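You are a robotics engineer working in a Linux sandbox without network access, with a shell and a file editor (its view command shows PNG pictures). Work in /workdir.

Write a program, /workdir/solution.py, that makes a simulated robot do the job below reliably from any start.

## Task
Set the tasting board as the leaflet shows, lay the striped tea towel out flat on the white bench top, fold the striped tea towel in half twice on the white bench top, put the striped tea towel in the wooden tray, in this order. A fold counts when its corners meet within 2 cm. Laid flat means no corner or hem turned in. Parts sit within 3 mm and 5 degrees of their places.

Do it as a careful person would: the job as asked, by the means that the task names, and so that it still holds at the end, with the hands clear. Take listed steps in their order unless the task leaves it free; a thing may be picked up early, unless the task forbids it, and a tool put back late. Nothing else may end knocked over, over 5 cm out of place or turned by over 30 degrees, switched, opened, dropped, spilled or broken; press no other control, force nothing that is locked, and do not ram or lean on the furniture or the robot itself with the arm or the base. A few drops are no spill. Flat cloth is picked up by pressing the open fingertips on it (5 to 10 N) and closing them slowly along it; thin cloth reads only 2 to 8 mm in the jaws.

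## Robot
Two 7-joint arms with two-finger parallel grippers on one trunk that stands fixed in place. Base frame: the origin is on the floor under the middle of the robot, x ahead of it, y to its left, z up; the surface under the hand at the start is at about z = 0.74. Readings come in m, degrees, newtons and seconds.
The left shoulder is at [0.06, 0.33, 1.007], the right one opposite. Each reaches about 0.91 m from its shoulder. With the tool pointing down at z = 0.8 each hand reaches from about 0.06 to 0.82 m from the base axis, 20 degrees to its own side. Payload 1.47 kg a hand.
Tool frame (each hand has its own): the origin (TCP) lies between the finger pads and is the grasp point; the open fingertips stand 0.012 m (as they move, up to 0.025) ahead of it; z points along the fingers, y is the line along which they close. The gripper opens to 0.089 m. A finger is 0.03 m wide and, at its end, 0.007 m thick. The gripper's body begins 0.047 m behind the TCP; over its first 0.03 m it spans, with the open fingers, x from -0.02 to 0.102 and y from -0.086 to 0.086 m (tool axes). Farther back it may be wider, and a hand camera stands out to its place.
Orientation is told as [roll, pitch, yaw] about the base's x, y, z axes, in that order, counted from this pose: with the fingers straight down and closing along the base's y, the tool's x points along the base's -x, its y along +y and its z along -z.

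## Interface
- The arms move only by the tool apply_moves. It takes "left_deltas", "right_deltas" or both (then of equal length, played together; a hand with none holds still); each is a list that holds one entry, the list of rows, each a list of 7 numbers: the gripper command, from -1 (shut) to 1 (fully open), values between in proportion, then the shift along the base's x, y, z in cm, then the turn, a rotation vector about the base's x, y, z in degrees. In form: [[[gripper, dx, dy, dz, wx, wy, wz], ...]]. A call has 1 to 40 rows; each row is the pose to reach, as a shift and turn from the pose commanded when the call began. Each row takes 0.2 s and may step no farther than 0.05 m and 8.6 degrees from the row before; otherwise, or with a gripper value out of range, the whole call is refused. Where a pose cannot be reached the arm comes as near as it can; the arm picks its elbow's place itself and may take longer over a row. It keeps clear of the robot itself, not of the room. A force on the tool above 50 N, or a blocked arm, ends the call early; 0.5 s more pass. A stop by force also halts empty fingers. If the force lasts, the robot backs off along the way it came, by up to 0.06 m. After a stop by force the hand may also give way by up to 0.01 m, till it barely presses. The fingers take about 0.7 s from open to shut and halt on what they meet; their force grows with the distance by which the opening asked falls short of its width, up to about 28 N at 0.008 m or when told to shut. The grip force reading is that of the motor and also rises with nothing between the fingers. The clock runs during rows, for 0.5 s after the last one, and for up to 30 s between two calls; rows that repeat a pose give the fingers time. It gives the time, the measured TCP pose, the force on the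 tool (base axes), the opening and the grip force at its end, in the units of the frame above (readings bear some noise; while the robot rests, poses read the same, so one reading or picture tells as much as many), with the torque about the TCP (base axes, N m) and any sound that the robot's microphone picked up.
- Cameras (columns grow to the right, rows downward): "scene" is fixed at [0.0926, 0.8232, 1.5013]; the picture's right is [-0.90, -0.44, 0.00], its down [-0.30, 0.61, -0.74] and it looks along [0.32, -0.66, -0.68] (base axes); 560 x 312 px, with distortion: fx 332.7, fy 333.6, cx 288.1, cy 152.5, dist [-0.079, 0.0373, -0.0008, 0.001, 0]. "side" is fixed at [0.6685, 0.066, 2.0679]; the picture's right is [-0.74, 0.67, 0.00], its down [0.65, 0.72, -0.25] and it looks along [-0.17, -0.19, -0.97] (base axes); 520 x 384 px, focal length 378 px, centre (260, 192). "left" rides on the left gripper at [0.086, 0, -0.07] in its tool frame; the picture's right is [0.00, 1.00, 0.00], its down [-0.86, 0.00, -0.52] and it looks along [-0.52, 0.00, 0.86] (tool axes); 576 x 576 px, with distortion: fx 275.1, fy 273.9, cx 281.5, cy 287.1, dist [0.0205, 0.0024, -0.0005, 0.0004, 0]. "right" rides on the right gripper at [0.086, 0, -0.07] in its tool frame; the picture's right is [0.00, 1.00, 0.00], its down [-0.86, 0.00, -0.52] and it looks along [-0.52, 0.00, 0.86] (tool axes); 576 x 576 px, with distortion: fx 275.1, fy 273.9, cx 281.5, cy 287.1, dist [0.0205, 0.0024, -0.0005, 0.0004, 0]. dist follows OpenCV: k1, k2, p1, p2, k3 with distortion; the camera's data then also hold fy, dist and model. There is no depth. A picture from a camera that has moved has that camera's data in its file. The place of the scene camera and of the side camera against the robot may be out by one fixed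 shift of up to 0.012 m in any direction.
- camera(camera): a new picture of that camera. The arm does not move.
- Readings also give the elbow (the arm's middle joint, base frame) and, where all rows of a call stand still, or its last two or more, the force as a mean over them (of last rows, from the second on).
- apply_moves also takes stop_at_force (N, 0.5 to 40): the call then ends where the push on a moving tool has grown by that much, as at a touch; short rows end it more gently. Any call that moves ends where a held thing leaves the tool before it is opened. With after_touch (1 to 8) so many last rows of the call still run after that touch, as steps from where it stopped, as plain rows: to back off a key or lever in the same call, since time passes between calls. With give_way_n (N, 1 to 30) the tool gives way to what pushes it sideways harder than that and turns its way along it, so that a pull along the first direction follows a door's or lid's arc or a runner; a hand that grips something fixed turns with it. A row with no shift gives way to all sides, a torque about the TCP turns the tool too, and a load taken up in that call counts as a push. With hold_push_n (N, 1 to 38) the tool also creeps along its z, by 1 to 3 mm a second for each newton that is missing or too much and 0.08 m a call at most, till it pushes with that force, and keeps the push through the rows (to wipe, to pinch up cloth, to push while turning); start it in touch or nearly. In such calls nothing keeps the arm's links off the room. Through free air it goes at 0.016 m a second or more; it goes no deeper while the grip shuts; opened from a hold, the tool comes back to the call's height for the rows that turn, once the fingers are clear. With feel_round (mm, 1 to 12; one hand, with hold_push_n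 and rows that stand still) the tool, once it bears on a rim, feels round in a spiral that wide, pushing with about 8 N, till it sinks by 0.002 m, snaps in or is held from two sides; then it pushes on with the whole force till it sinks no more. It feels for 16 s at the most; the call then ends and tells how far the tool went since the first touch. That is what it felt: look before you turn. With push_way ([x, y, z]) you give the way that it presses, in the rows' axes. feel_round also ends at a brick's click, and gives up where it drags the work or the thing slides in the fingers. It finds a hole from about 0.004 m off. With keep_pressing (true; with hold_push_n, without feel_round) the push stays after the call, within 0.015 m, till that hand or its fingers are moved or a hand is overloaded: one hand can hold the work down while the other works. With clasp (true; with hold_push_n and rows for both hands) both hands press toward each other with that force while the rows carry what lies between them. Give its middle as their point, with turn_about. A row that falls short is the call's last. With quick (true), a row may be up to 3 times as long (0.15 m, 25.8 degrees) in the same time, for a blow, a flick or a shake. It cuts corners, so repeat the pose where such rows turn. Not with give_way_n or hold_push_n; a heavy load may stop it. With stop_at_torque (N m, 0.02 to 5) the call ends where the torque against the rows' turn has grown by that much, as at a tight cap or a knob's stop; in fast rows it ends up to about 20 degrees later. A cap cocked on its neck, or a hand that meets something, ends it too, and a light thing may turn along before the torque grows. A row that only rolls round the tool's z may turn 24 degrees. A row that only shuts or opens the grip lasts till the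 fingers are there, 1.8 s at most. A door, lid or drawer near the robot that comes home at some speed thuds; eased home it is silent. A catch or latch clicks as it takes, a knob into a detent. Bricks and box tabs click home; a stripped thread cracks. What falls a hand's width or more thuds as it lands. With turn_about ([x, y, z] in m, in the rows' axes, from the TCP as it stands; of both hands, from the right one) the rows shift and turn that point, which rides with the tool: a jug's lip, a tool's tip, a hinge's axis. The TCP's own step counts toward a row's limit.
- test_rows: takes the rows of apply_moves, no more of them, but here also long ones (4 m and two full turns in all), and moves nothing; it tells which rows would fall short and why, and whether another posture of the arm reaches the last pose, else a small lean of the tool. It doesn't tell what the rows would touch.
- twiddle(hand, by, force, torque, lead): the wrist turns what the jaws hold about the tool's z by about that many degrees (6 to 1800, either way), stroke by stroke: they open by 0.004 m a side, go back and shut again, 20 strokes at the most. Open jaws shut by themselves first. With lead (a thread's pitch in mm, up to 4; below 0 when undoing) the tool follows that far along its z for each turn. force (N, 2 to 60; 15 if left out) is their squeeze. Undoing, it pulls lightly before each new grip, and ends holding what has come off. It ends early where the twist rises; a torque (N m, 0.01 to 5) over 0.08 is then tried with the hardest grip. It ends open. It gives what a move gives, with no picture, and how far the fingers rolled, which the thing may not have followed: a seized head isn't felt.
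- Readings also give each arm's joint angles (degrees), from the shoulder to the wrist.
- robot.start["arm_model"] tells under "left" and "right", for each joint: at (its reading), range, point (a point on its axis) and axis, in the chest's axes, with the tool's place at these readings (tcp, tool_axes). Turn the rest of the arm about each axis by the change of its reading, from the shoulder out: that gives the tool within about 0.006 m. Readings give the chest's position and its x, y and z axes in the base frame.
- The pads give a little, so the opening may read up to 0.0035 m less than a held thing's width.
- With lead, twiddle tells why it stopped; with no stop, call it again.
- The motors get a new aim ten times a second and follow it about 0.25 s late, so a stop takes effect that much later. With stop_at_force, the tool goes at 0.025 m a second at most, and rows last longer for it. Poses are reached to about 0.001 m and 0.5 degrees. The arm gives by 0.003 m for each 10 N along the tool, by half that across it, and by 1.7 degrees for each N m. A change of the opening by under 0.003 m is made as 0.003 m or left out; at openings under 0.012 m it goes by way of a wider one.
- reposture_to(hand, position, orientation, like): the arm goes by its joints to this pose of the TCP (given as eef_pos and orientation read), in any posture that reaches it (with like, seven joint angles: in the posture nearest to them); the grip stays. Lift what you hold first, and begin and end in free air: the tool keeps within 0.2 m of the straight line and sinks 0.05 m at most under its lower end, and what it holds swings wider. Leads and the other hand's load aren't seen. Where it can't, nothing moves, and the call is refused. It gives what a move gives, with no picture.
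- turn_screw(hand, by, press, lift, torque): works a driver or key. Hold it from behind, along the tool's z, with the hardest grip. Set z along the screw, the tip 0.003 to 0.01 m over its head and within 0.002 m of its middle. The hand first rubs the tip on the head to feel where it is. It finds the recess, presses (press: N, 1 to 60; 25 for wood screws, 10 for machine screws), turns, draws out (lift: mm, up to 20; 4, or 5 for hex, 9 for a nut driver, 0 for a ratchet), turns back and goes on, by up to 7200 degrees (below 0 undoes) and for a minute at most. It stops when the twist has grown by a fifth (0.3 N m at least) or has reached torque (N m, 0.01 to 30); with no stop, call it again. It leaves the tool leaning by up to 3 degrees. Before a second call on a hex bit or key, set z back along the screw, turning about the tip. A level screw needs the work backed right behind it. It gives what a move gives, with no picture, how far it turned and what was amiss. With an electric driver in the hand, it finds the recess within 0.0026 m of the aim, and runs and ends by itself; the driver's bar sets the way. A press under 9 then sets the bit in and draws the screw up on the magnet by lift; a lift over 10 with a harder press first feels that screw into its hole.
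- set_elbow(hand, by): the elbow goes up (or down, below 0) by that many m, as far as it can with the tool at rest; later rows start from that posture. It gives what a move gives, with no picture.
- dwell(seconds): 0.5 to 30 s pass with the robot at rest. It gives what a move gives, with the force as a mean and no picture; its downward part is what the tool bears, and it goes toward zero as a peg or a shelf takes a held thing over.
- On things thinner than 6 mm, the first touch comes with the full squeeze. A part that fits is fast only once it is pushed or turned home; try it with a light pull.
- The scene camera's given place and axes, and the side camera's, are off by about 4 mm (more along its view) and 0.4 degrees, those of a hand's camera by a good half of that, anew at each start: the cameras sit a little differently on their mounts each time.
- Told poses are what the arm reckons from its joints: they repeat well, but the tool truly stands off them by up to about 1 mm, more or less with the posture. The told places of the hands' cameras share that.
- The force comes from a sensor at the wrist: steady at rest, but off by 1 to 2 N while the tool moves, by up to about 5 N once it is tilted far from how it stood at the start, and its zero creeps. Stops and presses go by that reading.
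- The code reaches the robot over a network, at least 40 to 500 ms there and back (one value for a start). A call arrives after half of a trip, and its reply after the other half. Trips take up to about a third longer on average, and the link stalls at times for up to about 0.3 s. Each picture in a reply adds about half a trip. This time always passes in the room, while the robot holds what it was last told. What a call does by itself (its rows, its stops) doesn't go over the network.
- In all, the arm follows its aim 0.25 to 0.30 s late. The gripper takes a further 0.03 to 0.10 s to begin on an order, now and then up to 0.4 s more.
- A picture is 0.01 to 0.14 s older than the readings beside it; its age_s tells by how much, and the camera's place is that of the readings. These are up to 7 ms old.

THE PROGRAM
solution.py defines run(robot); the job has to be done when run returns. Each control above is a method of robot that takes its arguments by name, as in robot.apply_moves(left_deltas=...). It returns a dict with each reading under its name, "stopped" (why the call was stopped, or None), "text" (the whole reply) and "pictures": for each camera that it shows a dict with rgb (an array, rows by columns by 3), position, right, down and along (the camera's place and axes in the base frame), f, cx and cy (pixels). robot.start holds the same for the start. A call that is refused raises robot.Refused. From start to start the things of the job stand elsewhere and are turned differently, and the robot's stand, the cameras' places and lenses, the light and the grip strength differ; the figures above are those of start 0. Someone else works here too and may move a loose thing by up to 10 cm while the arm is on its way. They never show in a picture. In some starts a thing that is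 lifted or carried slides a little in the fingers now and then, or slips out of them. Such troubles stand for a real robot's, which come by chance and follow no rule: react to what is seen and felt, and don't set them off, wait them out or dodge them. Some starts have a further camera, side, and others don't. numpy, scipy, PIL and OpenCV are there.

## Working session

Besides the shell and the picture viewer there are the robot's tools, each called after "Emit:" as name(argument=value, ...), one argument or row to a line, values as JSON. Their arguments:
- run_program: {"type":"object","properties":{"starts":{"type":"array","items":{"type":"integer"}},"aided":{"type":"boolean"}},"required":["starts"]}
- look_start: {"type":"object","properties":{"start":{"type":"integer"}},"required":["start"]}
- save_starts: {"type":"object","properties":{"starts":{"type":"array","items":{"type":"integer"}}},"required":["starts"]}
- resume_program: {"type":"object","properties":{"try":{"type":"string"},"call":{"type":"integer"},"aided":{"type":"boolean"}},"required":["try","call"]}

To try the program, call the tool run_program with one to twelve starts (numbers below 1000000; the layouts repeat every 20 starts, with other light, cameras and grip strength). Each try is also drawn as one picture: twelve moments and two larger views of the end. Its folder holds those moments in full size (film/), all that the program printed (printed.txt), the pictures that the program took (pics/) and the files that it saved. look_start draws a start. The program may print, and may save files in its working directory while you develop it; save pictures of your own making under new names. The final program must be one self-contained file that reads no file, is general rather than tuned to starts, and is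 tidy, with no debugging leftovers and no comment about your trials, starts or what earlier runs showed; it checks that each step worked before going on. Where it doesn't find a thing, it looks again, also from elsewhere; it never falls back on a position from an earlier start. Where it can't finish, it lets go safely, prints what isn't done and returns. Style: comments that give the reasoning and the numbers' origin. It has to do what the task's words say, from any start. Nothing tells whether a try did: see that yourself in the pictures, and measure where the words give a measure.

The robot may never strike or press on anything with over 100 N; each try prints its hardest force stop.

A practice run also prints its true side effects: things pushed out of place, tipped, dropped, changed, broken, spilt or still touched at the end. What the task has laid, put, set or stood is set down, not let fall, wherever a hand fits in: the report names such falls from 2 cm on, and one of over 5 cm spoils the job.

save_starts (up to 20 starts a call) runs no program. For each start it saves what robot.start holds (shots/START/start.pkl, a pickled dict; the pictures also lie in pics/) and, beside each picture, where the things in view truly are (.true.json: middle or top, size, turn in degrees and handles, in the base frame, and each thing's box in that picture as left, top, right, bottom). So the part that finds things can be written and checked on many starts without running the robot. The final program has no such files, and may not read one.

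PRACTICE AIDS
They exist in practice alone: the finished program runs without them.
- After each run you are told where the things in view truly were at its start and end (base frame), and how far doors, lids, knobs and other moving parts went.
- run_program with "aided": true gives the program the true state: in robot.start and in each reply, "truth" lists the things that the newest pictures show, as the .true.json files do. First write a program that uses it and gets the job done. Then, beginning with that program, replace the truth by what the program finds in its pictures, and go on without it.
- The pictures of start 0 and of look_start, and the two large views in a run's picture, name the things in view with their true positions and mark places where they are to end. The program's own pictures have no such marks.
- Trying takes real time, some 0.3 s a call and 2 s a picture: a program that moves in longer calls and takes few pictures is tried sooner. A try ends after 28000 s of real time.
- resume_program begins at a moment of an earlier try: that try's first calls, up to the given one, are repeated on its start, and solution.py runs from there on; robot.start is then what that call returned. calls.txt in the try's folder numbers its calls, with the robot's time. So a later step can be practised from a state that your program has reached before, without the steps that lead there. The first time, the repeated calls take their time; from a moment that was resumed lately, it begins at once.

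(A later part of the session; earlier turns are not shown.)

```bash
cd /workdir && cat src/60_cloth.py src/50_towel_see.py
```

```text
# ---------------------------------------------------------------------------- holding cloth

TOUCH_Z = 0.7665      # the TCP's height with nearly shut fingertips on a layer of cloth
HANG_Z = 1.18         # the towel's length hangs free from here
HOLDING = 0.0013      # empty jaws read less, a doubled layer 0.002 or more
PINCH_GAP = 0.048     # a narrower strip is too stiff to buckle up between the fingers
OTHER = {"left": "right", "right": "left"}
PARKED = {"left": Pose((0.33, 0.55), 1.02, 200), "right": Pose((0.36, -0.6), 1.02, 160)}
PARKED_JOINTS = [-40, -15, 0, 125, 0, 72, 0]   # the elbow straight above the line of the arm


class Line:
    """Two hands on a line, with their fingers closing across it.

    The heading points from the right hand to the left; flips: each hand's yaw against it.
    """

    def __init__(self, middle, heading, span, flips):
        self.middle, self.heading, self.span, self.flips = np.array(middle), heading, span, flips

    @classmethod
    def through(cls, poses, flips):
        left, right = poses["left"].xy, poses["right"].xy
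        return cls((left + right) / 2, wrap(heading(left - right) - 90.0) + 90.0, dist(left, right), flips)

    def but(self, **changes):
        return Line(**{**vars(self), **changes})

    def holding(self, z, lean=(0.0, 0.0)):
        """Shut hands with this lean, and as little more as reach and the room between them call for."""
        way = direction(self.heading)
        for splay in range(0, 31, 5):
            poses = {}
            for hand, side in zip(HANDS, (1, -1)):
                xy = self.middle + side * self.span / 2 * way
                apart = splay * unit(0.7 * unit(xy - SHOULDER[hand]) - side * way)
                yaw = within_turn(hand, xy, self.heading + self.flips[hand])
                poses[hand] = in_reach(hand, Pose(xy, z, yaw, lean + apart, 0.0))
            if room_between(*poses.values()) > 0.012:
                break
        return poses


def within_turn(hand, xy, yaw):
    """The nearest yaw that keeps the last joint (175 degrees each way) off its stops."""
    return np.clip(yaw, mid_yaw(hand, xy) - 162, mid_yaw(hand, xy) + 162)


class Pin:
    """The inner fingertip holds cloth down at a spot, this much higher than the outer one."""

    def __init__(self, spot, inward, yaw, higher, pitch=(0.0, 0.0)):
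        self.spot, self.inward, self.yaw, self.higher = spot, inward, yaw, higher
        self.pitch = np.array(pitch)

    def pose(self, gap):
        roll, tip = np.arcsin(self.higher / (max(gap, 0.01) + 0.007)), fingertip(gap)
        xy = self.spot - (tip * np.sin(roll) + gap / 2 * np.cos(roll)) * self.inward
        z = BENCH_Z + self.higher + tip * np.cos(roll) - gap / 2 * np.sin(roll)
        return Pose(xy - tip * np.radians(self.pitch), z + 0.0002 * np.linalg.norm(self.pitch), self.yaw,
                    np.degrees(roll) * self.inward + self.pitch, gap)


def moved(pose, start, end):
    """The pose, changed as from start to end."""
    return Pose(*(p + b - a for p, a, b in zip(pose._fields(), start._fields(), end._fields()))).but(gap=end.gap)


class ClothHands:
    """Pinching, lifting and laying cloth."""

    def __init__(self, bench):
        self.bench, self.arms = bench, bench.arms

    @property
    def holders(self):
        return [h for h in HANDS if self.arms.pose[h].gap == 0.0 and self.arms.gap(h) >= HOLDING]

    def pinch_choices(self, hand, spot, yaws, gap=PINCH_GAP):
        """The poses that can pinch a spot, each with its cost; the best yaws come first.

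        The hand may pitch, but not roll: that would lift one finger off the cloth.
        """
        choices = []
        for rank, yaw in enumerate(yaws):
            for pitch in (0, 7, -7, 14, -14, 21, -21, 28, -28):
                pose = Pose(spot, TOUCH_Z + 0.0002 * abs(pitch), wind(hand, spot, yaw), pitch * direction(yaw), gap)
                if (pose.yaw == within_turn(hand, spot, pose.yaw) and spot[0] > self.bench.edge + 0.012
                        and NEAREST < stretch(hand, pose) < FARTHEST + 0.012
                        and self.bench.clearance(hand_points(pose)) > 0.003):
                    choices.append((abs(pitch) + 4 * rank, pose))
        return sorted(choices, key=lambda c: c[0])

    def plan(self, choices):
        """The cheapest poses that leave room between the hands; None if there are none."""
        both = [choices.get(h, [(0.0, self.arms.pose[h])])[:30] for h in HANDS]
        for _, left, right in sorted(((a + b, l, r) for a, l in both[0] for b, r in both[1]),
                                     key=lambda plan: plan[0]):
            if room_between(left, right) > 0.015:
                return {h: p for h, p in zip(HANDS, (left, right)) if h in choices}
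        return None

    def approach(self, poses):
        """Each hand turns to its yaw while it is still well apart from the other one."""
        goals = {**self.arms.pose, **poses}
        for hand in sorted(poses, reverse=True):
            away = 0.06 * unit(goals[hand].xy - goals[OTHER[hand]].xy)
            self.bench.travel({hand: poses[hand].but(xy=poses[hand].xy + away, z=0.9)})
        above = {h: p.but(z=p.z + 0.012) for h, p in poses.items()}
        if not (self.arms.move({h: [p.but(z=0.85), p] for h, p in above.items()}, step=0.025, rest=1)
                or self.arms.move(above, step=0.01, rest=2)):
            raise Failed("a hand did not get to the cloth")

    def work_fingers(self, hands, gaps, push):
        """Takes the jaws through these gaps while the fingertips press on the cloth."""
        # The fingers are only told a row at a time if the rows differ in place, too.
        self.arms.play({h: [self.arms.pose[h].but(gap=gap, xy=self.arms.pose[h].xy + (0.0002 * (k % 2), 0))
                            for k, gap in enumerate([gaps[0]] * 3 + [*gaps] + [gaps[-1]] * 2, 1)]
                        for h in hands}, hold_push_n=push)

    def pinch(self, poses):
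        """Presses the open fingertips on the cloth and shuts them slowly along it."""
        self.approach(poses)
        for _ in range(3):
            self.work_fingers(poses, np.linspace(max(p.gap for p in poses.values()), 0.0, 7), push=7)
            log('pinched',*[self.arms.gap(h) for h in poses])
            poses = {h: p.but(gap=p.gap + 0.008) for h, p in poses.items() if h not in self.holders}
            if not poses:
                return
            self.arms.move({h: p.but(z=p.z + 0.012, gap=0.0) for h, p in poses.items()})
            self.arms.grip({h: p.gap for h, p in poses.items()})
        raise Failed("the cloth could not be pinched")

    def pinch_two_layers(self, poses):
        """A hard press makes the lower layer buckle along with the upper one.

        Its pleat has to draw back a little inside the upper one as the jaws shut, so the press
        is eased for that.
        """
        self.work_fingers(poses, np.linspace(poses["left"].gap, 0.022, 5), push=15)
        log('s1',*[self.arms.reply[h+'_ft_torque'] for h in poses]); self.rel('s1'); big(self.arms,'31')
        self.work_fingers(poses, np.linspace(0.022, 0.0, 5), push=2)
        self.arms.grip(dict.fromkeys(poses, 0.0))
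        log('pinched',*[self.arms.gap(h) for h in poses]); self.rel('shut'); big(self.arms,'32')

    def wipe(self, hand, pin, gap):
        """One fingertip holds the cloth down, while the other sweeps out just over it."""
        gaps = np.linspace(0.014, gap, 17)
        first = pin.pose(gaps[0])
        self.approach({hand: first.but(z=first.z - 0.004)})
        self.arms.play({hand: [self.arms.pose[hand]] * 10}, hold_push_n=8)
        path = [moved(self.arms.pose[hand], first, pin.pose(gap)) for gap in gaps]
        # The arm follows a row later than the fingers do.
        self.arms.play({hand: [p.but(gap=gap, xy=p.xy + (0.0002 * (k % 2), 0))
                               for k, (p, gap) in enumerate(zip(path + path[-1:], [gaps[0], *gaps]))]}, hold_push_n=8)
        self.arms.move(self.raised([hand], 0.05), step=0.02)

    def follow(self, stations, step=0.03, rest=0, **options):
        """Takes the holding hands through these poses, and checks that they still have the cloth."""
        def far_off():
            return not options and any(dist(self.arms.pose[h].pos, p.pos) > 0.05 for h, p in stations[-1].items())

        self.arms.move({h: [s[h] for s in stations] for h in stations[0]}, step, 7.0, rest, **options)
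        if far_off() and not self.arms.reply["stopped"]:   # a long way is broken off where the arm lags
            self.arms.move(stations[-1], step, 7.0, rest)
        if any(self.arms.gap(h) < HOLDING for h in stations[0]):
            log('SLIPPED',*[self.arms.gap(h) for h in stations[0]])
            raise Failed("the cloth slipped from the fingers")
        if far_off():
            raise Failed("an arm was held up")

    def clear(self, poses):
        """These poses, each raised till the hand could open there without touching anything."""
        poses = dict(poses)
        for hand in poses:
            while self.bench.clearance(hand_points(poses[hand].but(gap=0.045))) < 0.006:
                poses[hand] = poses[hand].but(z=poses[hand].z + 0.005)
        return poses

    def raised(self, hands, by):
        return {h: in_reach(h, self.arms.pose[h].but(z=self.arms.pose[h].z + by)) for h in hands}

    def release(self, hands, gap=0.045):
        self.arms.grip({h: gap for h in hands})
        self.arms.move(self.raised(hands, 0.04), step=0.02)

    def sliding_pose(self, hand, spots, shift):
        """Fingertips on the first of these spots from which they can go on freely; or None."""
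        for xy in spots:
            ends = [in_reach(hand, Pose(at, TOUCH_Z, mid_yaw(hand, xy), gap=0.03)) for at in (xy, xy + shift)]
            pose = max(ends, key=lambda p: np.linalg.norm(p.lean))
            lowest = hand_points(pose)[:, 2].min()
            pose = pose.but(xy=xy - 0.02 * pose.axes[:2, 2], z=pose.z + BENCH_Z - lowest - 0.004)
            if all(self.bench.clearance(hand_points(pose) + (*(t * shift), 0.0)) > 0.008 for t in (0, 0.5, 1)):
                return pose
        return None

    def slide(self, poses, shifts):
        """Presses the fingertips on flat cloth and draws it along the bench."""
        self.approach(poses)
        self.arms.play({h: [self.arms.pose[h].but(xy=self.arms.pose[h].xy + t * shifts[h])
                            for t in (0, 0, 0, *np.linspace(0, 1, 10), 1)] for h in poses}, hold_push_n=4)
        self.arms.move(self.raised(poses, 0.04), step=0.02)

    def swing(self, hand, start, turn, goal):
        """Presses on the middle of a pile and slides it, turning, to a place. It goes as a whole."""
        self.approach({hand: start})
        self.arms.play({hand: [self.arms.pose[hand]] * 10}, hold_push_n=4)
        pose, rows = self.arms.pose[hand], int(max(abs(turn) / 7.5, dist(start.xy, goal) / 0.01)) + 3
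        self.arms.play({hand: [pose.but(xy=pose.xy + t * (goal - start.xy), yaw=pose.yaw + t * turn)
                               for t in (0, *np.linspace(0, 1, rows), 1)]}, hold_push_n=4)
        self.arms.move(self.raised([hand], 0.04), step=0.02)

    def park(self, hand):
        """Takes an empty hand out of the other one's way and view."""
        pose = self.arms.pose[hand]
        if dist(pose.xy, PARKED[hand].xy) > 0.01:
            away = 0.07 * unit(pose.xy - self.arms.pose[OTHER[hand]].xy)
            self.bench.travel({hand: pose.but(xy=pose.xy + away, z=max(pose.z, 0.95))})
            self.bench.travel({hand: PARKED[hand]})
        if self.arms.elbow_is_out(hand):
            self.arms.repose(hand, PARKED_JOINTS)


# ---------------------------------------------------------------------------- seeing the towel

# The towel, measured lying flat: the stripes run along its length; each edge band is blue.
TOWEL_LENGTH, TOWEL_WIDTH = 0.395, 0.294
STRIPE_PERIOD, WHITE_STRIPE, EDGE_BANDS = 0.038, 0.0125, (0.026, 0.016)


def is_blue(colour):
    """Lit folds still have twice as much blue as red; the bluest shadows have 1.3 times."""
    return (colour[..., 2] > 1.6 * colour[..., 0]) & (colour[..., 2] > 0.25)


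def stripe_edge(plan, xy, way):
    """The place, moved along this way onto the edge of a stripe if one is within 6 mm."""
    steps = np.arange(-0.006, 0.0061, 0.001)
    spots = xy + np.outer(steps, way)[:, None] + np.outer(np.arange(-0.01, 0.011, 0.002), left_of(way))
    change = np.diff(is_blue(plan.sample(plan.colour, spots)).mean(1))
    return xy + way * (change @ (steps[1:] - 0.0005) / change.sum() if abs(change.sum()) > 0.7 else 0.0)


class Tip:
    """A point that sticks out of the towel's outline.

    match is near 1 where the stripes round it are those of a corner lying open; side and
    hem are then the ways in which the long edge and the short one run from it.
    """

    def __init__(self, xy, inward, match, side=None, hem=None):
        self.xy, self.inward, self.match, self.side, self.hem = xy, inward, match, side, hem
        self.is_open = match > 0.75

    def ends_hem_at(self, xy, least):
        """Whether this corner's short hem runs to that place, and is at least so long."""
        return least < dist(self.xy, xy) < 0.31 and self.hem @ unit(xy - self.xy) > 0.9


class TowelView:
    """The towel's blue stripes and outline in a plan of the bench."""

    def __init__(self, plan):
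        self.plan = plan
        blue = plan.opened(is_blue(plan.colour) & plan.seen, 0.003)
        blobs = plan.outlines(plan.closed(blue, 0.031))   # bridges the white stripes
        self.found = bool(blobs) and area_of(blobs[0]) > 0.002
        if self.found:
            self.outline = blobs[0]
            self.mask = plan.filled(self.outline)
            self.blue = blue & self.mask
            self.area = area_of(self.outline)
            self.centre = plan.xy[self.mask].mean(0)
            self.whole = plan.shows_all(self.outline)

    def rectangle(self):
        """The rectangle that most of the outline lies on; its yaw is that of its shorter side."""
        def block(p):
            return Block(p[:2], BENCH_Z, p[2:4], np.degrees(p[4]))

        first = Block.round_outline(self.outline, BENCH_Z)
        fit = least_squares(lambda p: block(p).beside(self.outline) / 0.0015,
                            [*first.xy, *(first.size - 0.002), np.radians(first.yaw)],
                            x_scale=0.002, loss="cauchy")
        return block(fit.x)

    def quadrangle(self):
        """Where lines along the four sides meet: near right, far right, far left, near left."""
        shape = self.rectangle()
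        corners = np.array(sorted(shape.corners, key=lambda c: heading(c - shape.xy)))
        sides = []
        for start, end in zip(corners, np.roll(corners, -1, 0)):
            way = unit(end - start)
            along, aside = ((self.outline - start) @ np.column_stack([way, left_of(way)])).T
            near = (abs(aside) < 0.015) & (along > 0.02) & (along < dist(start, end) - 0.02)
            # White stripes end at a hem unseen, which dents it: the outer part is what counts.
            fit = np.zeros(2)
            for _ in range(2):
                if near.any() and np.ptp(along[near]) > 0.08:
                    fit = np.polyfit(along[near], aside[near], 1)
                near &= aside < np.polyval(fit, along) + 0.0005
            normal = left_of(way) - fit[0] * way
            sides.append((normal, normal @ start + fit[1]))
        return np.array([np.linalg.solve([a[0], b[0]], [a[1], b[1]])
                         for a, b in zip(sides[-1:] + sides, sides)])

    @property
    def is_spread(self):
        """Whether the towel lies mostly open, with its length along x."""
        return self.area > 0.8 * TOWEL_LENGTH * TOWEL_WIDTH and abs(self.rectangle().axes[1, 0]) > 0.85

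    def drawn_in(self):
        """How far the corners of the spread towel fall short, then its sides, then its size."""
        corners = self.quadrangle()
        ends = np.roll(corners, -1, 0)
        sides = self.gap_to(np.linspace(corners, ends, 9)[1:-1].reshape(-1, 2))
        size = np.linalg.norm(ends - corners, axis=1).reshape(2, 2).mean(0)
        return np.array([*self.gap_to(corners), sides.max(), *((TOWEL_LENGTH, TOWEL_WIDTH) - size)])

    def gap_to(self, places):
        """How far each place is from the outline."""
        return np.linalg.norm(self.outline - np.asarray(places)[:, None], axis=2).min(1)

    def tips(self):
        """The outline's convex points, each tried against the pattern of a corner."""
        line, reach = self.outline, int(0.024 / self.plan.cell)
        chord = (np.roll(line, reach, 0) + np.roll(line, -reach, 0)) / 2
        jut = np.linalg.norm(chord - line, axis=1) * self.plan.sample(self.mask, chord)
        tips = []
        for i in np.argsort(-jut):
            if jut[i] < 0.0075:
                break
            if all(dist(line[i], t.xy) > 0.022 for t in tips):
                tips.append(self._as_corner(line[i], unit(chord[i] - line[i])))
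        return tips

    def _as_corner(self, xy, inward):
        # A patch of 45 by 62 mm from the corner on takes in the edge band, the first white
        # stripe and part of the next blue one; a 10 mm margin round it has to be bare bench.
        u, v = (a.ravel() for a in np.meshgrid(np.arange(-0.0085, 0.045, 0.003),
                                               np.arange(-0.0085, 0.062, 0.003)))
        shifts = np.stack(np.meshgrid(*[np.arange(-0.004, 0.0041, 0.002)] * 2), -1).reshape(-1, 2)
        best = Tip(xy, inward, 0.0)
        for band in EDGE_BANDS:
            inside = (u > 0) & (v > 0)
            stripe = inside & ((v < band) | ((v - band) % STRIPE_PERIOD > WHITE_STRIPE))
            parts = (stripe, inside & ~stripe, (u < 0) & (v > 0), v < 0)
            for side in (1, -1):
                for turn in np.arange(-28.0, 29.0, 4.0):
                    along = direction(heading(inward) - 45 * side + turn)
                    across = side * left_of(along)
                    patch = np.outer(u, along) + np.outer(v, across)
                    right = self.plan.sample(self.blue, xy + shifts[:, None] + patch) == stripe
                    score = np.prod([right[:, part].mean(1) for part in parts], axis=0)
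                    k = np.argmax(score)
                    if score[k] > best.match:
                        best = Tip(xy + shifts[k], unit(along + across), score[k], along, across)
        return best if best.match > 0.5 else Tip(xy, inward, best.match)
```

Emit:
run_program(
  starts=[12,13,14,15,16,17,18,19,4,0,1,2],
  aided=true,
)

```text
start 12: the program ran to its end; ended at 891 s after 382 calls; force stops 0; side effects: none; picture: runs/086_start12/film.png
truly, at the start (base frame, m): tasting board middle [0.476, 0.222, 0.749], turned -86.0 degrees; brewing cup middle [0.213, 0.172, 0.768], turned -118.0 degrees; china lid middle [0.323, 0.121, 0.754], turned -147.0 degrees; tasting bowl middle [0.564, 0.366, 0.759], turned 5.0 degrees; tasting bowl middle [0.27, 0.348, 0.759], turned -98.0 degrees; tasting bowl middle [0.369, 0.02, 0.759], turned 91.0 degrees; striped tea towel middle [0.404, -0.147, 0.759], its own corners [[0.322, -0.152, 0.741], [0.375, -0.197, 0.741], [0.507, -0.068, 0.741], [0.461, -0.133, 0.801]], 22% lying open; white bench top top [0.546, -0.16, 0.74], turned -90.0 degrees; towel tray top [0.386, -0.52, 0.745], turned -90.0 degrees; leaflet middle [0.773, 0.149, 0.873], turned -90.0 degrees; wooden tray middle [0.386, -0.52, 0.752], turned -90.0 degrees
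truly, at the end (base frame, m): tasting board middle [0.476, 0.222, 0.749], turned -86.0 degrees; brewing cup middle [0.508, 0.26, 0.779], turned -121.0 degrees; china lid middle [0.508, 0.26, 0.814], turned -147.0 degrees; tasting bowl middle [0.443, 0.184, 0.771], turned 4.0 degrees; tasting bowl middle [0.513, 0.188, 0.771], turned -6.0 degrees; tasting bowl middle [0.439, 0.255, 0.771], turned 36.0 degrees; striped tea towel middle [0.384, -0.508, 0.749], its own corners [[0.293, -0.432, 0.75], [0.295, -0.435, 0.748], [0.287, -0.44, 0.746], [0.286, -0.454, 0.749]], 26% lying open; white bench top top [0.546, -0.16, 0.74], turned -90.0 degrees; towel tray top [0.386, -0.52, 0.745], turned -90.0 degrees; wooden tray middle [0.386, -0.52, 0.752], turned -90.0 degrees

start 13: the program ran to its end; ended at 654 s after 271 calls; force stops 0; side effects: none; picture: runs/086_start13/film.png
truly, at the start (base frame, m): tasting board middle [0.631, 0.199, 0.749], turned -5.0 degrees; brewing cup middle [0.652, 0.419, 0.768], turned 30.0 degrees; china lid middle [0.712, 0.511, 0.754], turned -106.0 degrees; tasting bowl middle [0.485, 0.395, 0.759], turned -62.0 degrees; tasting bowl middle [0.459, 0.487, 0.759], turned -19.0 degrees; tasting bowl middle [0.446, 0.115, 0.759], turned -171.0 degrees; striped tea towel middle [0.6, -0.014, 0.757], its own corners [[0.501, -0.031, 0.741], [0.583, -0.05, 0.741], [0.686, 0.082, 0.741], [0.561, 0.1, 0.741]], 26% lying open; white bench top top [0.696, -0.01, 0.74], turned -90.0 degrees; towel tray top [0.536, -0.37, 0.745], turned -90.0 degrees; wooden tray middle [0.536, -0.37, 0.752], turned -90.0 degrees
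truly, at the end (base frame, m): tasting board middle [0.631, 0.199, 0.749], turned -5.0 degrees; brewing cup middle [0.598, 0.237, 0.779], turned 27.0 degrees; china lid middle [0.598, 0.236, 0.814], turned -109.0 degrees; tasting bowl middle [0.664, 0.161, 0.771], turned 49.0 degrees; tasting bowl middle [0.592, 0.168, 0.771], turned -58.0 degrees; tasting bowl middle [0.669, 0.231, 0.771], turned 43.0 degrees; striped tea towel middle [0.533, -0.364, 0.749], its own corners [[0.439, -0.292, 0.753], [0.441, -0.294, 0.748], [0.436, -0.295, 0.747], [0.44, -0.311, 0.752]], 26% lying open; white bench top top [0.696, -0.01, 0.74], turned -90.0 degrees; towel tray top [0.536, -0.37, 0.745], turned -90.0 degrees; wooden tray middle [0.536, -0.37, 0.752], turned -90.0 degrees

start 14: the program ran to its end; ended at 534 s after 227 calls; force stops 0; side effects: tasting towel is still touched; picture: runs/086_start14/film.png
truly, at the start (base frame, m): tasting board middle [0.574, 0.12, 0.749], turned -62.0 degrees; brewing cup middle [0.542, 0.282, 0.768], turned 51.0 degrees; china lid middle [0.384, 0.382, 0.754], turned -15.0 degrees; tasting bowl middle [0.373, 0.283, 0.759], turned 93.0 degrees; tasting bowl middle [0.666, 0.305, 0.759], turned 22.0 degrees; tasting bowl middle [0.397, -0.005, 0.759], turned -37.0 degrees; striped tea towel middle [0.534, -0.127, 0.759], its own corners [[0.448, -0.13, 0.741], [0.516, -0.167, 0.741], [0.669, -0.044, 0.741], [0.539, -0.015, 0.742]], 23% lying open; white bench top top [0.646, -0.11, 0.74], turned -90.0 degrees; towel tray top [0.486, -0.47, 0.745], turned -90.0 degrees; wooden tray middle [0.486, -0.47, 0.752], turned -90.0 degrees
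truly, at the end (base frame, m): tasting board middle [0.574, 0.12, 0.749], turned -62.0 degrees; brewing cup middle [0.587, 0.168, 0.779], turned 55.0 degrees; china lid middle [0.587, 0.168, 0.814], turned -19.0 degrees; tasting bowl middle [0.525, 0.135, 0.771], turned -4.0 degrees; tasting bowl middle [0.56, 0.071, 0.771], turned 20.0 degrees; tasting bowl middle [0.622, 0.104, 0.771], turned -7.0 degrees; striped tea towel middle [0.47, -0.31, 0.755], its own corners [[0.375, -0.264, 0.741], [0.359, -0.278, 0.745], [0.357, -0.256, 0.741], [0.378, -0.259, 0.741]], 27% lying open; white bench top top [0.646, -0.11, 0.74], turned -90.0 degrees; towel tray top [0.486, -0.47, 0.745], turned -90.0 degrees; wooden tray middle [0.486, -0.47, 0.752], turned -90.0 degrees

start 15: the program ran to its end; ended at 664 s after 278 calls; force stops 0; side effects: none; picture: runs/086_start15/film.png
truly, at the start (base frame, m): tasting board middle [0.61, 0.187, 0.749], turned 64.0 degrees; brewing cup middle [0.451, 0.214, 0.768], turned 50.0 degrees; china lid middle [0.477, 0.364, 0.754], turned 170.0 degrees; tasting bowl middle [0.356, 0.258, 0.759], turned -81.0 degrees; tasting bowl middle [0.622, 0.409, 0.759], turned -82.0 degrees; tasting bowl middle [0.416, 0.097, 0.759], turned 1.0 degrees; striped tea towel middle [0.547, -0.059, 0.758], its own corners [[0.457, -0.084, 0.741], [0.534, -0.116, 0.741], [0.618, 0.042, 0.741], [0.52, 0.065, 0.741]], 23% lying open; white bench top top [0.646, -0.06, 0.74], turned -90.0 degrees; towel tray top [0.486, -0.42, 0.745], turned -90.0 degrees; leaflet middle [0.869, 0.231, 0.873], turned -92.0 degrees
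truly, at the end (base frame, m): tasting board middle [0.61, 0.187, 0.749], turned 64.0 degrees; brewing cup middle [0.562, 0.17, 0.779], turned 50.0 degrees; china lid middle [0.562, 0.169, 0.814], turned 170.0 degrees; tasting bowl middle [0.594, 0.235, 0.771], turned 110.0 degrees; tasting bowl middle [0.625, 0.139, 0.771], turned 124.0 degrees; tasting bowl middle [0.656, 0.203, 0.771], turned -8.0 degrees; striped tea towel middle [0.487, -0.412, 0.749], its own corners [[0.402, -0.337, 0.748], [0.392, -0.338, 0.747], [0.39, -0.342, 0.749], [0.401, -0.339, 0.746]], 27% lying open; white bench top top [0.646, -0.06, 0.74], turned -90.0 degrees; towel tray top [0.486, -0.42, 0.745], turned -90.0 degrees; wooden tray middle [0.486, -0.42, 0.752], turned -90.0 degrees

start 16: the program ran to its end; ended at 491 s after 237 calls; force stops 0; side effects: none; picture: runs/086_start16/film.png
truly, at the start (base frame, m): tasting board middle [0.664, 0.19, 0.749], turned -94.0 degrees; brewing cup middle [0.501, 0.327, 0.768], turned 172.0 degrees; china lid middle [0.704, 0.349, 0.754], turned 131.0 degrees; tasting bowl middle [0.535, 0.245, 0.759], turned -81.0 degrees; tasting bowl middle [0.493, 0.027, 0.759], turned -93.0 degrees; tasting bowl middle [0.415, 0.299, 0.759], turned 15.0 degrees; striped tea towel middle [0.647, -0.098, 0.757], its own corners [[0.556, -0.059, 0.741], [0.605, -0.127, 0.741], [0.768, -0.07, 0.741], [0.711, 0.008, 0.741]], 24% lying open; white bench top top [0.696, -0.11, 0.74], turned -90.0 degrees; towel tray top [0.536, -0.47, 0.745], turned -90.0 degrees; wooden tray middle [0.536, -0.47, 0.752], turned -90.0 degrees
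truly, at the end (base frame, m): tasting board middle [0.664, 0.19, 0.749], turned -94.0 degrees; brewing cup middle [0.701, 0.223, 0.779], turned 170.0 degrees; china lid middle [0.7, 0.223, 0.814], turned 127.0 degrees; tasting bowl middle [0.695, 0.151, 0.771], turned -2.0 degrees; tasting bowl middle [0.631, 0.228, 0.771], turned -120.0 degrees; tasting bowl middle [0.625, 0.157, 0.771], turned 26.0 degrees; striped tea towel middle [0.533, -0.46, 0.75], its own corners [[0.431, -0.395, 0.749], [0.442, -0.403, 0.753], [0.441, -0.385, 0.748], [0.44, -0.388, 0.747]], 27% lying open; white bench top top [0.696, -0.11, 0.74], turned -90.0 degrees; towel tray top [0.536, -0.47, 0.745], turned -90.0 degrees; wooden tray middle [0.536, -0.47, 0.752], turned -90.0 degrees

start 17: the program ran to its end; ended at 754 s after 334 calls; force stops 0; side effects: none; picture: runs/086_start17/film.png
truly, at the start (base frame, m): tasting board middle [0.591, 0.163, 0.749], turned -52.0 degrees; brewing cup middle [0.32, 0.247, 0.768], turned 129.0 degrees; china lid middle [0.374, 0.398, 0.754], turned -143.0 degrees; tasting bowl middle [0.568, 0.366, 0.759], turned -45.0 degrees; tasting bowl middle [0.547, 0.469, 0.759], turned 90.0 degrees; tasting bowl middle [0.402, 0.068, 0.759], turned -79.0 degrees; striped tea towel middle [0.546, -0.079, 0.759], its own corners [[0.454, -0.07, 0.741], [0.518, -0.122, 0.741], [0.644, -0.033, 0.749], [0.539, -0.071, 0.769]], 22% lying open; white bench top top [0.646, -0.06, 0.74], turned -90.0 degrees; towel tray top [0.486, -0.42, 0.745], turned -90.0 degrees; leaflet middle [0.858, 0.259, 0.873], turned -89.0 degrees; wooden tray middle [0.486, -0.42, 0.752], turned -90.0 degrees
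truly, at the end (base frame, m): tasting board middle [0.59, 0.163, 0.749], turned -52.0 degrees; brewing cup middle [0.596, 0.213, 0.779], turned 127.0 degrees; china lid middle [0.595, 0.213, 0.814], turned -146.0 degrees; tasting bowl middle [0.585, 0.113, 0.771], turned -76.0 degrees; tasting bowl middle [0.541, 0.17, 0.771], turned 11.0 degrees; tasting bowl middle [0.64, 0.156, 0.771], turned 139.0 degrees; striped tea towel middle [0.486, -0.424, 0.749], its own corners [[0.386, -0.356, 0.749], [0.399, -0.352, 0.761], [0.409, -0.333, 0.752], [0.401, -0.363, 0.758]], 28% lying open; white bench top top [0.646, -0.06, 0.74], turned -90.0 degrees; towel tray top [0.486, -0.42, 0.745], turned -90.0 degrees; wooden tray middle [0.486, -0.42, 0.752], turned -90.0 degrees

start 18: the program ran to its end; ended at 658 s after 275 calls; force stops 0; side effects: none; picture: runs/086_start18/film.png
truly, at the start (base frame, m): tasting board middle [0.503, 0.227, 0.749], turned -136.0 degrees; brewing cup middle [0.421, 0.39, 0.768], turned -24.0 degrees; china lid middle [0.303, 0.38, 0.754], turned -175.0 degrees; tasting bowl middle [0.287, 0.04, 0.759], turned -82.0 degrees; tasting bowl middle [0.589, 0.411, 0.759], turned 178.0 degrees; tasting bowl middle [0.253, 0.223, 0.759], turned -89.0 degrees; striped tea towel middle [0.394, -0.056, 0.755], its own corners [[0.299, -0.063, 0.741], [0.381, -0.094, 0.741], [0.497, 0.015, 0.741], [0.384, 0.078, 0.741]], 28% lying open; white bench top top [0.546, -0.06, 0.74], turned -90.0 degrees; towel tray top [0.386, -0.42, 0.745], turned -90.0 degrees; wooden tray middle [0.386, -0.42, 0.752], turned -90.0 degrees; leaflet middle [0.754, 0.171, 0.873], turned -92.0 degrees
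truly, at the end (base frame, m): tasting board middle [0.503, 0.226, 0.749], turned -136.0 degrees; brewing cup middle [0.553, 0.226, 0.779], turned -23.0 degrees; china lid middle [0.553, 0.225, 0.814], turned -176.0 degrees; tasting bowl middle [0.452, 0.226, 0.771], turned -60.0 degrees; tasting bowl middle [0.5, 0.176, 0.771], turned 112.0 degrees; tasting bowl middle [0.505, 0.276, 0.771], turned -180.0 degrees; striped tea towel middle [0.388, -0.409, 0.749], its own corners [[0.301, -0.333, 0.747], [0.3, -0.333, 0.749], [0.293, -0.34, 0.757], [0.291, -0.349, 0.746]], 27% lying open; white bench top top [0.546, -0.06, 0.74], turned -90.0 degrees; towel tray top [0.386, -0.42, 0.745], turned -90.0 degrees; wooden tray middle [0.386, -0.42, 0.752], turned -90.0 degrees

start 19: the program ran to its end; ended at 718 s after 307 calls; force stops 0; side effects: none; picture: runs/086_start19/film.png
truly, at the start (base frame, m): tasting board middle [0.615, 0.078, 0.749], turned -97.0 degrees; brewing cup middle [0.622, 0.325, 0.768], turned -157.0 degrees; china lid middle [0.429, 0.086, 0.754], turned -5.0 degrees; tasting bowl middle [0.535, 0.297, 0.759], turned 84.0 degrees; tasting bowl middle [0.34, 0.216, 0.759], turned -118.0 degrees; tasting bowl middle [0.401, 0.007, 0.759], turned -92.0 degrees; striped tea towel middle [0.562, -0.127, 0.757], its own corners [[0.456, -0.129, 0.741], [0.541, -0.148, 0.741], [0.654, -0.046, 0.741], [0.643, -0.097, 0.784]], 23% lying open; white bench top top [0.646, -0.16, 0.74], turned -90.0 degrees; towel tray top [0.486, -0.52, 0.745], turned -90.0 degrees; wooden tray middle [0.486, -0.52, 0.752], turned -90.0 degrees
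truly, at the end (base frame, m): tasting board middle [0.615, 0.078, 0.749], turned -97.0 degrees; brewing cup middle [0.655, 0.109, 0.779], turned -155.0 degrees; china lid middle [0.655, 0.108, 0.814], turned -7.0 degrees; tasting bowl middle [0.576, 0.046, 0.771], turned 37.0 degrees; tasting bowl middle [0.585, 0.118, 0.771], turned 166.0 degrees; tasting bowl middle [0.646, 0.037, 0.771], turned -90.0 degrees; striped tea towel middle [0.484, -0.512, 0.749], its own corners [[0.388, -0.449, 0.746], [0.386, -0.445, 0.753], [0.391, -0.443, 0.749], [0.392, -0.443, 0.747]], 26% lying open; white bench top top [0.646, -0.16, 0.74], turned -90.0 degrees; towel tray top [0.486, -0.521, 0.745], turned -90.0 degrees; wooden tray middle [0.486, -0.521, 0.752], turned -90.0 degrees

start 4: the program ran to its end; ended at 587 s after 274 calls; force stops 0; side effects: none; picture: runs/086_start4/film.png
truly, at the start (base frame, m): tasting board middle [0.512, -0.007, 0.749], turned 179.0 degrees; brewing cup middle [0.446, 0.149, 0.768], turned 73.0 degrees; china lid middle [0.458, 0.266, 0.754], turned -172.0 degrees; tasting bowl middle [0.335, -0.107, 0.759], turned -127.0 degrees; tasting bowl middle [0.285, 0.079, 0.759], turned 95.0 degrees; tasting bowl middle [0.278, 0.232, 0.759], turned 101.0 degrees; striped tea towel middle [0.459, -0.218, 0.757], its own corners [[0.379, -0.211, 0.741], [0.446, -0.241, 0.741], [0.583, -0.15, 0.741], [0.445, -0.109, 0.741]], 24% lying open; white bench top top [0.546, -0.21, 0.74], turned -90.0 degrees; towel tray top [0.386, -0.57, 0.745], turned -90.0 degrees; leaflet middle [0.729, 0.011, 0.873], turned -91.0 degrees; wooden tray middle [0.386, -0.57, 0.752], turned -90.0 degrees
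truly, at the end (base frame, m): tasting board middle [0.512, -0.007, 0.749], turned 179.0 degrees; brewing cup middle [0.548, -0.042, 0.779], turned 76.0 degrees; china lid middle [0.548, -0.043, 0.814], turned -171.0 degrees; tasting bowl middle [0.548, 0.026, 0.774], turned 91.0 degrees; tasting bowl middle [0.476, -0.04, 0.771], turned 123.0 degrees; tasting bowl middle [0.477, 0.029, 0.771], turned 96.0 degrees; striped tea towel middle [0.387, -0.573, 0.758], its own corners [[0.275, -0.536, 0.748], [0.279, -0.561, 0.748], [0.319, -0.505, 0.757], [0.33, -0.48, 0.748]], 22% lying open; white bench top top [0.546, -0.21, 0.74], turned -90.0 degrees; towel tray top [0.386, -0.57, 0.745], turned -90.0 degrees; wooden tray middle [0.386, -0.57, 0.752], turned -90.0 degrees

start 0: the program ran to its end; ended at 805 s after 327 calls; force stops 0; side effects: none; picture: runs/086_start0/film.png
truly, at the start (base frame, m): tasting board middle [0.501, 0.073, 0.749], turned 26.0 degrees; brewing cup middle [0.514, 0.37, 0.768], turned 99.0 degrees; china lid middle [0.496, 0.254, 0.754], turned 95.0 degrees; tasting bowl middle [0.343, 0.229, 0.759], turned -60.0 degrees; tasting bowl middle [0.247, 0.19, 0.759], turned -71.0 degrees; tasting bowl middle [0.342, 0.011, 0.759], turned 95.0 degrees; striped tea towel middle [0.503, -0.167, 0.758], its own corners [[0.417, -0.168, 0.741], [0.482, -0.193, 0.741], [0.578, -0.112, 0.741], [0.514, -0.115, 0.744]], 22% lying open; white bench top top [0.546, -0.16, 0.74], turned -90.0 degrees; towel tray top [0.386, -0.52, 0.745], turned -90.0 degrees; wooden tray middle [0.386, -0.52, 0.752], turned -90.0 degrees; leaflet middle [0.743, 0.142, 0.873], turned -90.0 degrees
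truly, at the end (base frame, m): tasting board middle [0.5, 0.073, 0.749], turned 26.0 degrees; brewing cup middle [0.453, 0.089, 0.779], turned 104.0 degrees; china lid middle [0.453, 0.088, 0.814], turned 96.0 degrees; tasting bowl middle [0.483, 0.026, 0.771], turned -83.0 degrees; tasting bowl middle [0.517, 0.12, 0.771], turned 99.0 degrees; tasting bowl middle [0.548, 0.057, 0.771], turned 111.0 degrees; striped tea towel middle [0.391, -0.261, 0.748], its own corners [[0.287, -0.201, 0.741], [0.308, -0.204, 0.743], [0.362, -0.155, 0.748], [0.384, -0.218, 0.741]], 29% lying open; white bench top top [0.546, -0.16, 0.74], turned -90.0 degrees; towel tray top [0.386, -0.52, 0.745], turned -90.0 degrees; wooden tray middle [0.386, -0.52, 0.752], turned -90.0 degrees

start 1: the program ran to its end; ended at 736 s after 281 calls; force stops 0; side effects: none; picture: runs/086_start1/film.png
truly, at the start (base frame, m): tasting board middle [0.505, 0.132, 0.749], turned -46.0 degrees; brewing cup middle [0.336, 0.132, 0.768], turned 135.0 degrees; china lid middle [0.234, 0.358, 0.754], turned -179.0 degrees; tasting bowl middle [0.438, 0.343, 0.759], turned 151.0 degrees; tasting bowl middle [0.344, 0.368, 0.759], turned 130.0 degrees; tasting bowl middle [0.338, 0.269, 0.759], turned -158.0 degrees; striped tea towel middle [0.433, -0.199, 0.756], its own corners [[0.332, -0.192, 0.741], [0.423, -0.214, 0.741], [0.531, -0.133, 0.741], [0.419, -0.15, 0.752]], 24% lying open; white bench top top [0.546, -0.16, 0.74], turned -90.0 degrees; towel tray top [0.386, -0.52, 0.745], turned -90.0 degrees; leaflet middle [0.742, 0.129, 0.873], turned -88.0 degrees; wooden tray middle [0.386, -0.52, 0.752], turned -90.0 degrees
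truly, at the end (base frame, m): tasting board middle [0.505, 0.131, 0.749], turned -46.0 degrees; brewing cup middle [0.505, 0.182, 0.779], turned 137.0 degrees; china lid middle [0.505, 0.181, 0.814], turned 168.0 degrees; tasting bowl middle [0.504, 0.081, 0.771], turned 105.0 degrees; tasting bowl middle [0.455, 0.132, 0.771], turned 134.0 degrees; tasting bowl middle [0.555, 0.129, 0.771], turned -168.0 degrees; striped tea towel middle [0.384, -0.511, 0.75], its own corners [[0.289, -0.441, 0.752], [0.289, -0.442, 0.75], [0.277, -0.452, 0.747], [0.299, -0.453, 0.751]], 26% lying open; white bench top top [0.546, -0.16, 0.74], turned -90.0 degrees; towel tray top [0.386, -0.52, 0.745], turned -90.0 degrees; wooden tray middle [0.386, -0.52, 0.752], turned -90.0 degrees

start 2: the program ran to its end; ended at 540 s after 235 calls; force stops 0; side effects: none; picture: runs/086_start2/film.png
truly, at the start (base frame, m): tasting board middle [0.524, 0.218, 0.749], turned 111.0 degrees; brewing cup middle [0.6, 0.39, 0.768], turned -112.0 degrees; china lid middle [0.47, 0.443, 0.754], turned 97.0 degrees; tasting bowl middle [0.287, 0.215, 0.759], turned -52.0 degrees; tasting bowl middle [0.314, 0.353, 0.759], turned -100.0 degrees; tasting bowl middle [0.309, 0.104, 0.759], turned 147.0 degrees; striped tea towel middle [0.501, -0.055, 0.759], its own corners [[0.401, -0.017, 0.741], [0.473, -0.082, 0.741], [0.61, -0.013, 0.741], [0.494, 0.02, 0.741]], 24% lying open; white bench top top [0.596, -0.06, 0.74], turned -90.0 degrees; towel tray top [0.436, -0.42, 0.745], turned -90.0 degrees; wooden tray middle [0.436, -0.42, 0.752], turned -90.0 degrees; leaflet middle [0.781, 0.266, 0.873], turned -91.0 degrees
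truly, at the end (base frame, m): tasting board middle [0.524, 0.218, 0.749], turned 111.0 degrees; brewing cup middle [0.505, 0.171, 0.779], turned -139.0 degrees; china lid middle [0.504, 0.172, 0.814], turned 97.0 degrees; tasting bowl middle [0.57, 0.197, 0.771], turned -167.0 degrees; tasting bowl middle [0.479, 0.239, 0.771], turned -27.0 degrees; tasting bowl middle [0.544, 0.264, 0.771], turned 174.0 degrees; striped tea towel middle [0.445, -0.156, 0.744], its own corners [[0.424, -0.033, 0.741], [0.414, -0.031, 0.744], [0.338, -0.091, 0.741], [0.352, -0.114, 0.748]], 32% lying open; white bench top top [0.596, -0.06, 0.74], turned -90.0 degrees; towel tray top [0.436, -0.42, 0.745], turned -90.0 degrees; wooden tray middle [0.436, -0.42, 0.752], turned -90.0 degrees
```

```bash
cd /workdir && for s in 12 13 14 15 16 17 18 19 4 0 1 2; do echo "== $s"; grep -E "^(RES|FLAT|TOWEL|held|own|pinched 0.*0\.|Trace|[A-Za-z.]*Failed|[A-Za-z]*Error)" runs/086_start$s/log.txt | grep -vE "^pinched" | tr '\n' ';' | cut -c1-700; echo; done
```

```text
== 12
TOWEL call 115 origin [ 0.2208 -0.4016];FLAT 688.2 call 291;RES f1 pairs 7 7 all 296 fit [195. 289.] box [199. 295.];own 4.5 4.1;RES f2 pairs 13 9 all 13 fit [146. 196.] box [152. 200.];RES sw pairs 12 10 all 13 fit [144. 195.] box [152. 201.];held 0.0116;RES tray pairs 23 10 all 23 fit [149. 196.] box [152. 201.];

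== 13
TOWEL call 86 origin [ 0.3627 -0.2605];FLAT 433.3 call 179;RES f1 pairs 10 2 all 298 fit [196. 290.] box [200. 299.];own 0.4 1.5;RES f2 pairs 11 9 all 14 fit [150. 195.] box [153. 199.];RES sw pairs 10 9 all 13 fit [150. 194.] box [153. 200.];held 0.0031;RES tray pairs 19 5 all 19 fit [147. 195.] box [152. 205.];

== 14
TOWEL call 83 origin [ 0.3183 -0.3552];FLAT 316 call 139;RES f1 pairs 6 8 all 300 fit [196. 294.] box [200. 298.];own -2.9 -1.8;RES f2 pairs 6 11 all 23 fit [166. 196.] box [167. 213.];RES sw pairs 6 11 all 23 fit [164. 199.] box [167. 216.];held 0.0003;Traceback (most recent call last):;

== 15
TOWEL call 114 origin [ 0.3165 -0.3082];FLAT 461.7 call 193;RES f1 pairs 8 1 all 296 fit [195. 289.] box [200. 296.];own -3.1 -2.6;RES f2 pairs 4 5 all 16 fit [141. 198.] box [144. 209.];RES sw pairs 5 6 all 16 fit [139. 201.] box [144. 209.];held 0.0036;RES tray pairs 3 5 all 13 fit [140. 202.] box [144. 208.];

== 16
TOWEL call 87 origin [ 0.3663 -0.3509];FLAT 290.7 call 143;RES f1 pairs 3 5 all 297 fit [194. 293.] box [198. 296.];own -2.5 -2;RES f2 pairs 14 9 all 23 fit [142. 194.] box [146. 205.];RES sw pairs 15 7 all 23 fit [139. 194.] box [143. 200.];held 0.0036;RES tray pairs 12 19 all 19 fit [148. 190.] box [154. 198.];

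== 17
TOWEL call 96 origin [ 0.3122 -0.306 ];FLAT 575.9 call 252;RES f1 pairs 27 4 all 302 fit [194. 293.] box [198. 298.];own -4.8 -3.3;RES f2 pairs 18 26 all 43 fit [150. 198.] box [159. 206.];RES sw pairs 18 27 all 44 fit [148. 196.] box [156. 203.];held 0.004;RES tray pairs 19 23 all 33 fit [146. 199.] box [157. 209.];

== 18
TOWEL call 83 origin [ 0.218  -0.3073];FLAT 430.5 call 178;RES f1 pairs 11 45 all 296 fit [196. 293.] box [200. 298.];own -3.2 -4;RES f2 pairs 37 17 all 39 fit [140. 194.] box [142. 201.];RES sw pairs 37 17 all 37 fit [139. 195.] box [141. 204.];held 0.0023;RES tray pairs 19 13 all 19 fit [141. 199.] box [144. 205.];

== 19
TOWEL call 83 origin [ 0.3185 -0.4081];FLAT 505 call 214;RES f1 pairs 3 8 all 295 fit [197. 293.] box [201. 298.];own -3.9 -2.6;RES f2 pairs 8 10 all 12 fit [141. 199.] box [145. 202.];RES sw pairs 8 11 all 12 fit [139. 198.] box [143. 205.];held 0.0036;RES tray pairs 7 7 all 9 fit [140. 200.] box [143. 204.];

== 4
TOWEL call 109 origin [ 0.2159 -0.4582];FLAT 395 call 190;RES f1 pairs 6 9 all 299 fit [195. 290.] box [199. 295.];own -2.8 -3.4;RES f2 pairs 86 64 all 86 fit [161. 205.] box [182. 215.];RES sw pairs 86 53 all 86 fit [166. 203.] box [183. 212.];held 0.0023;RES tray pairs 78 69 all 96 fit [146. 193.] box [148. 210.];

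== 0
TOWEL call 83 origin [ 0.2162 -0.4048];FLAT 632.4 call 251;RES f1 pairs 3 9 all 297 fit [195. 292.] box [200. 295.];own -3.2 -1.2;RES f2 pairs 99 74 all 99 fit [146. 208.] box [187. 217.];RES sw pairs 96 75 all 96 fit [151. 205.] box [189. 215.];held 0;Traceback (most recent call last):;

== 1
TOWEL call 83 origin [ 0.2197 -0.4059];FLAT 498.4 call 188;RES f1 pairs 6 7 all 297 fit [194. 290.] box [198. 295.];own 2.4 3.3;RES f2 pairs 9 20 all 23 fit [145. 198.] box [150. 206.];RES sw pairs 8 18 all 21 fit [144. 196.] box [147. 201.];held 0.0076;RES tray pairs 16 16 all 22 fit [150. 191.] box [154. 197.];

== 2
TOWEL call 88 origin [ 0.2703 -0.3054];FLAT 359.7 call 158;RES f1 pairs 5 5 all 300 fit [195. 291.] box [199. 297.];own -1.1 -2.3;RES f2 pairs 109 98 all 109 fit [171. 214.] box [201. 227.];RES sw pairs 109 97 all 109 fit [173. 212.] box [200. 222.];held 0;Traceback (most recent call last):;
```

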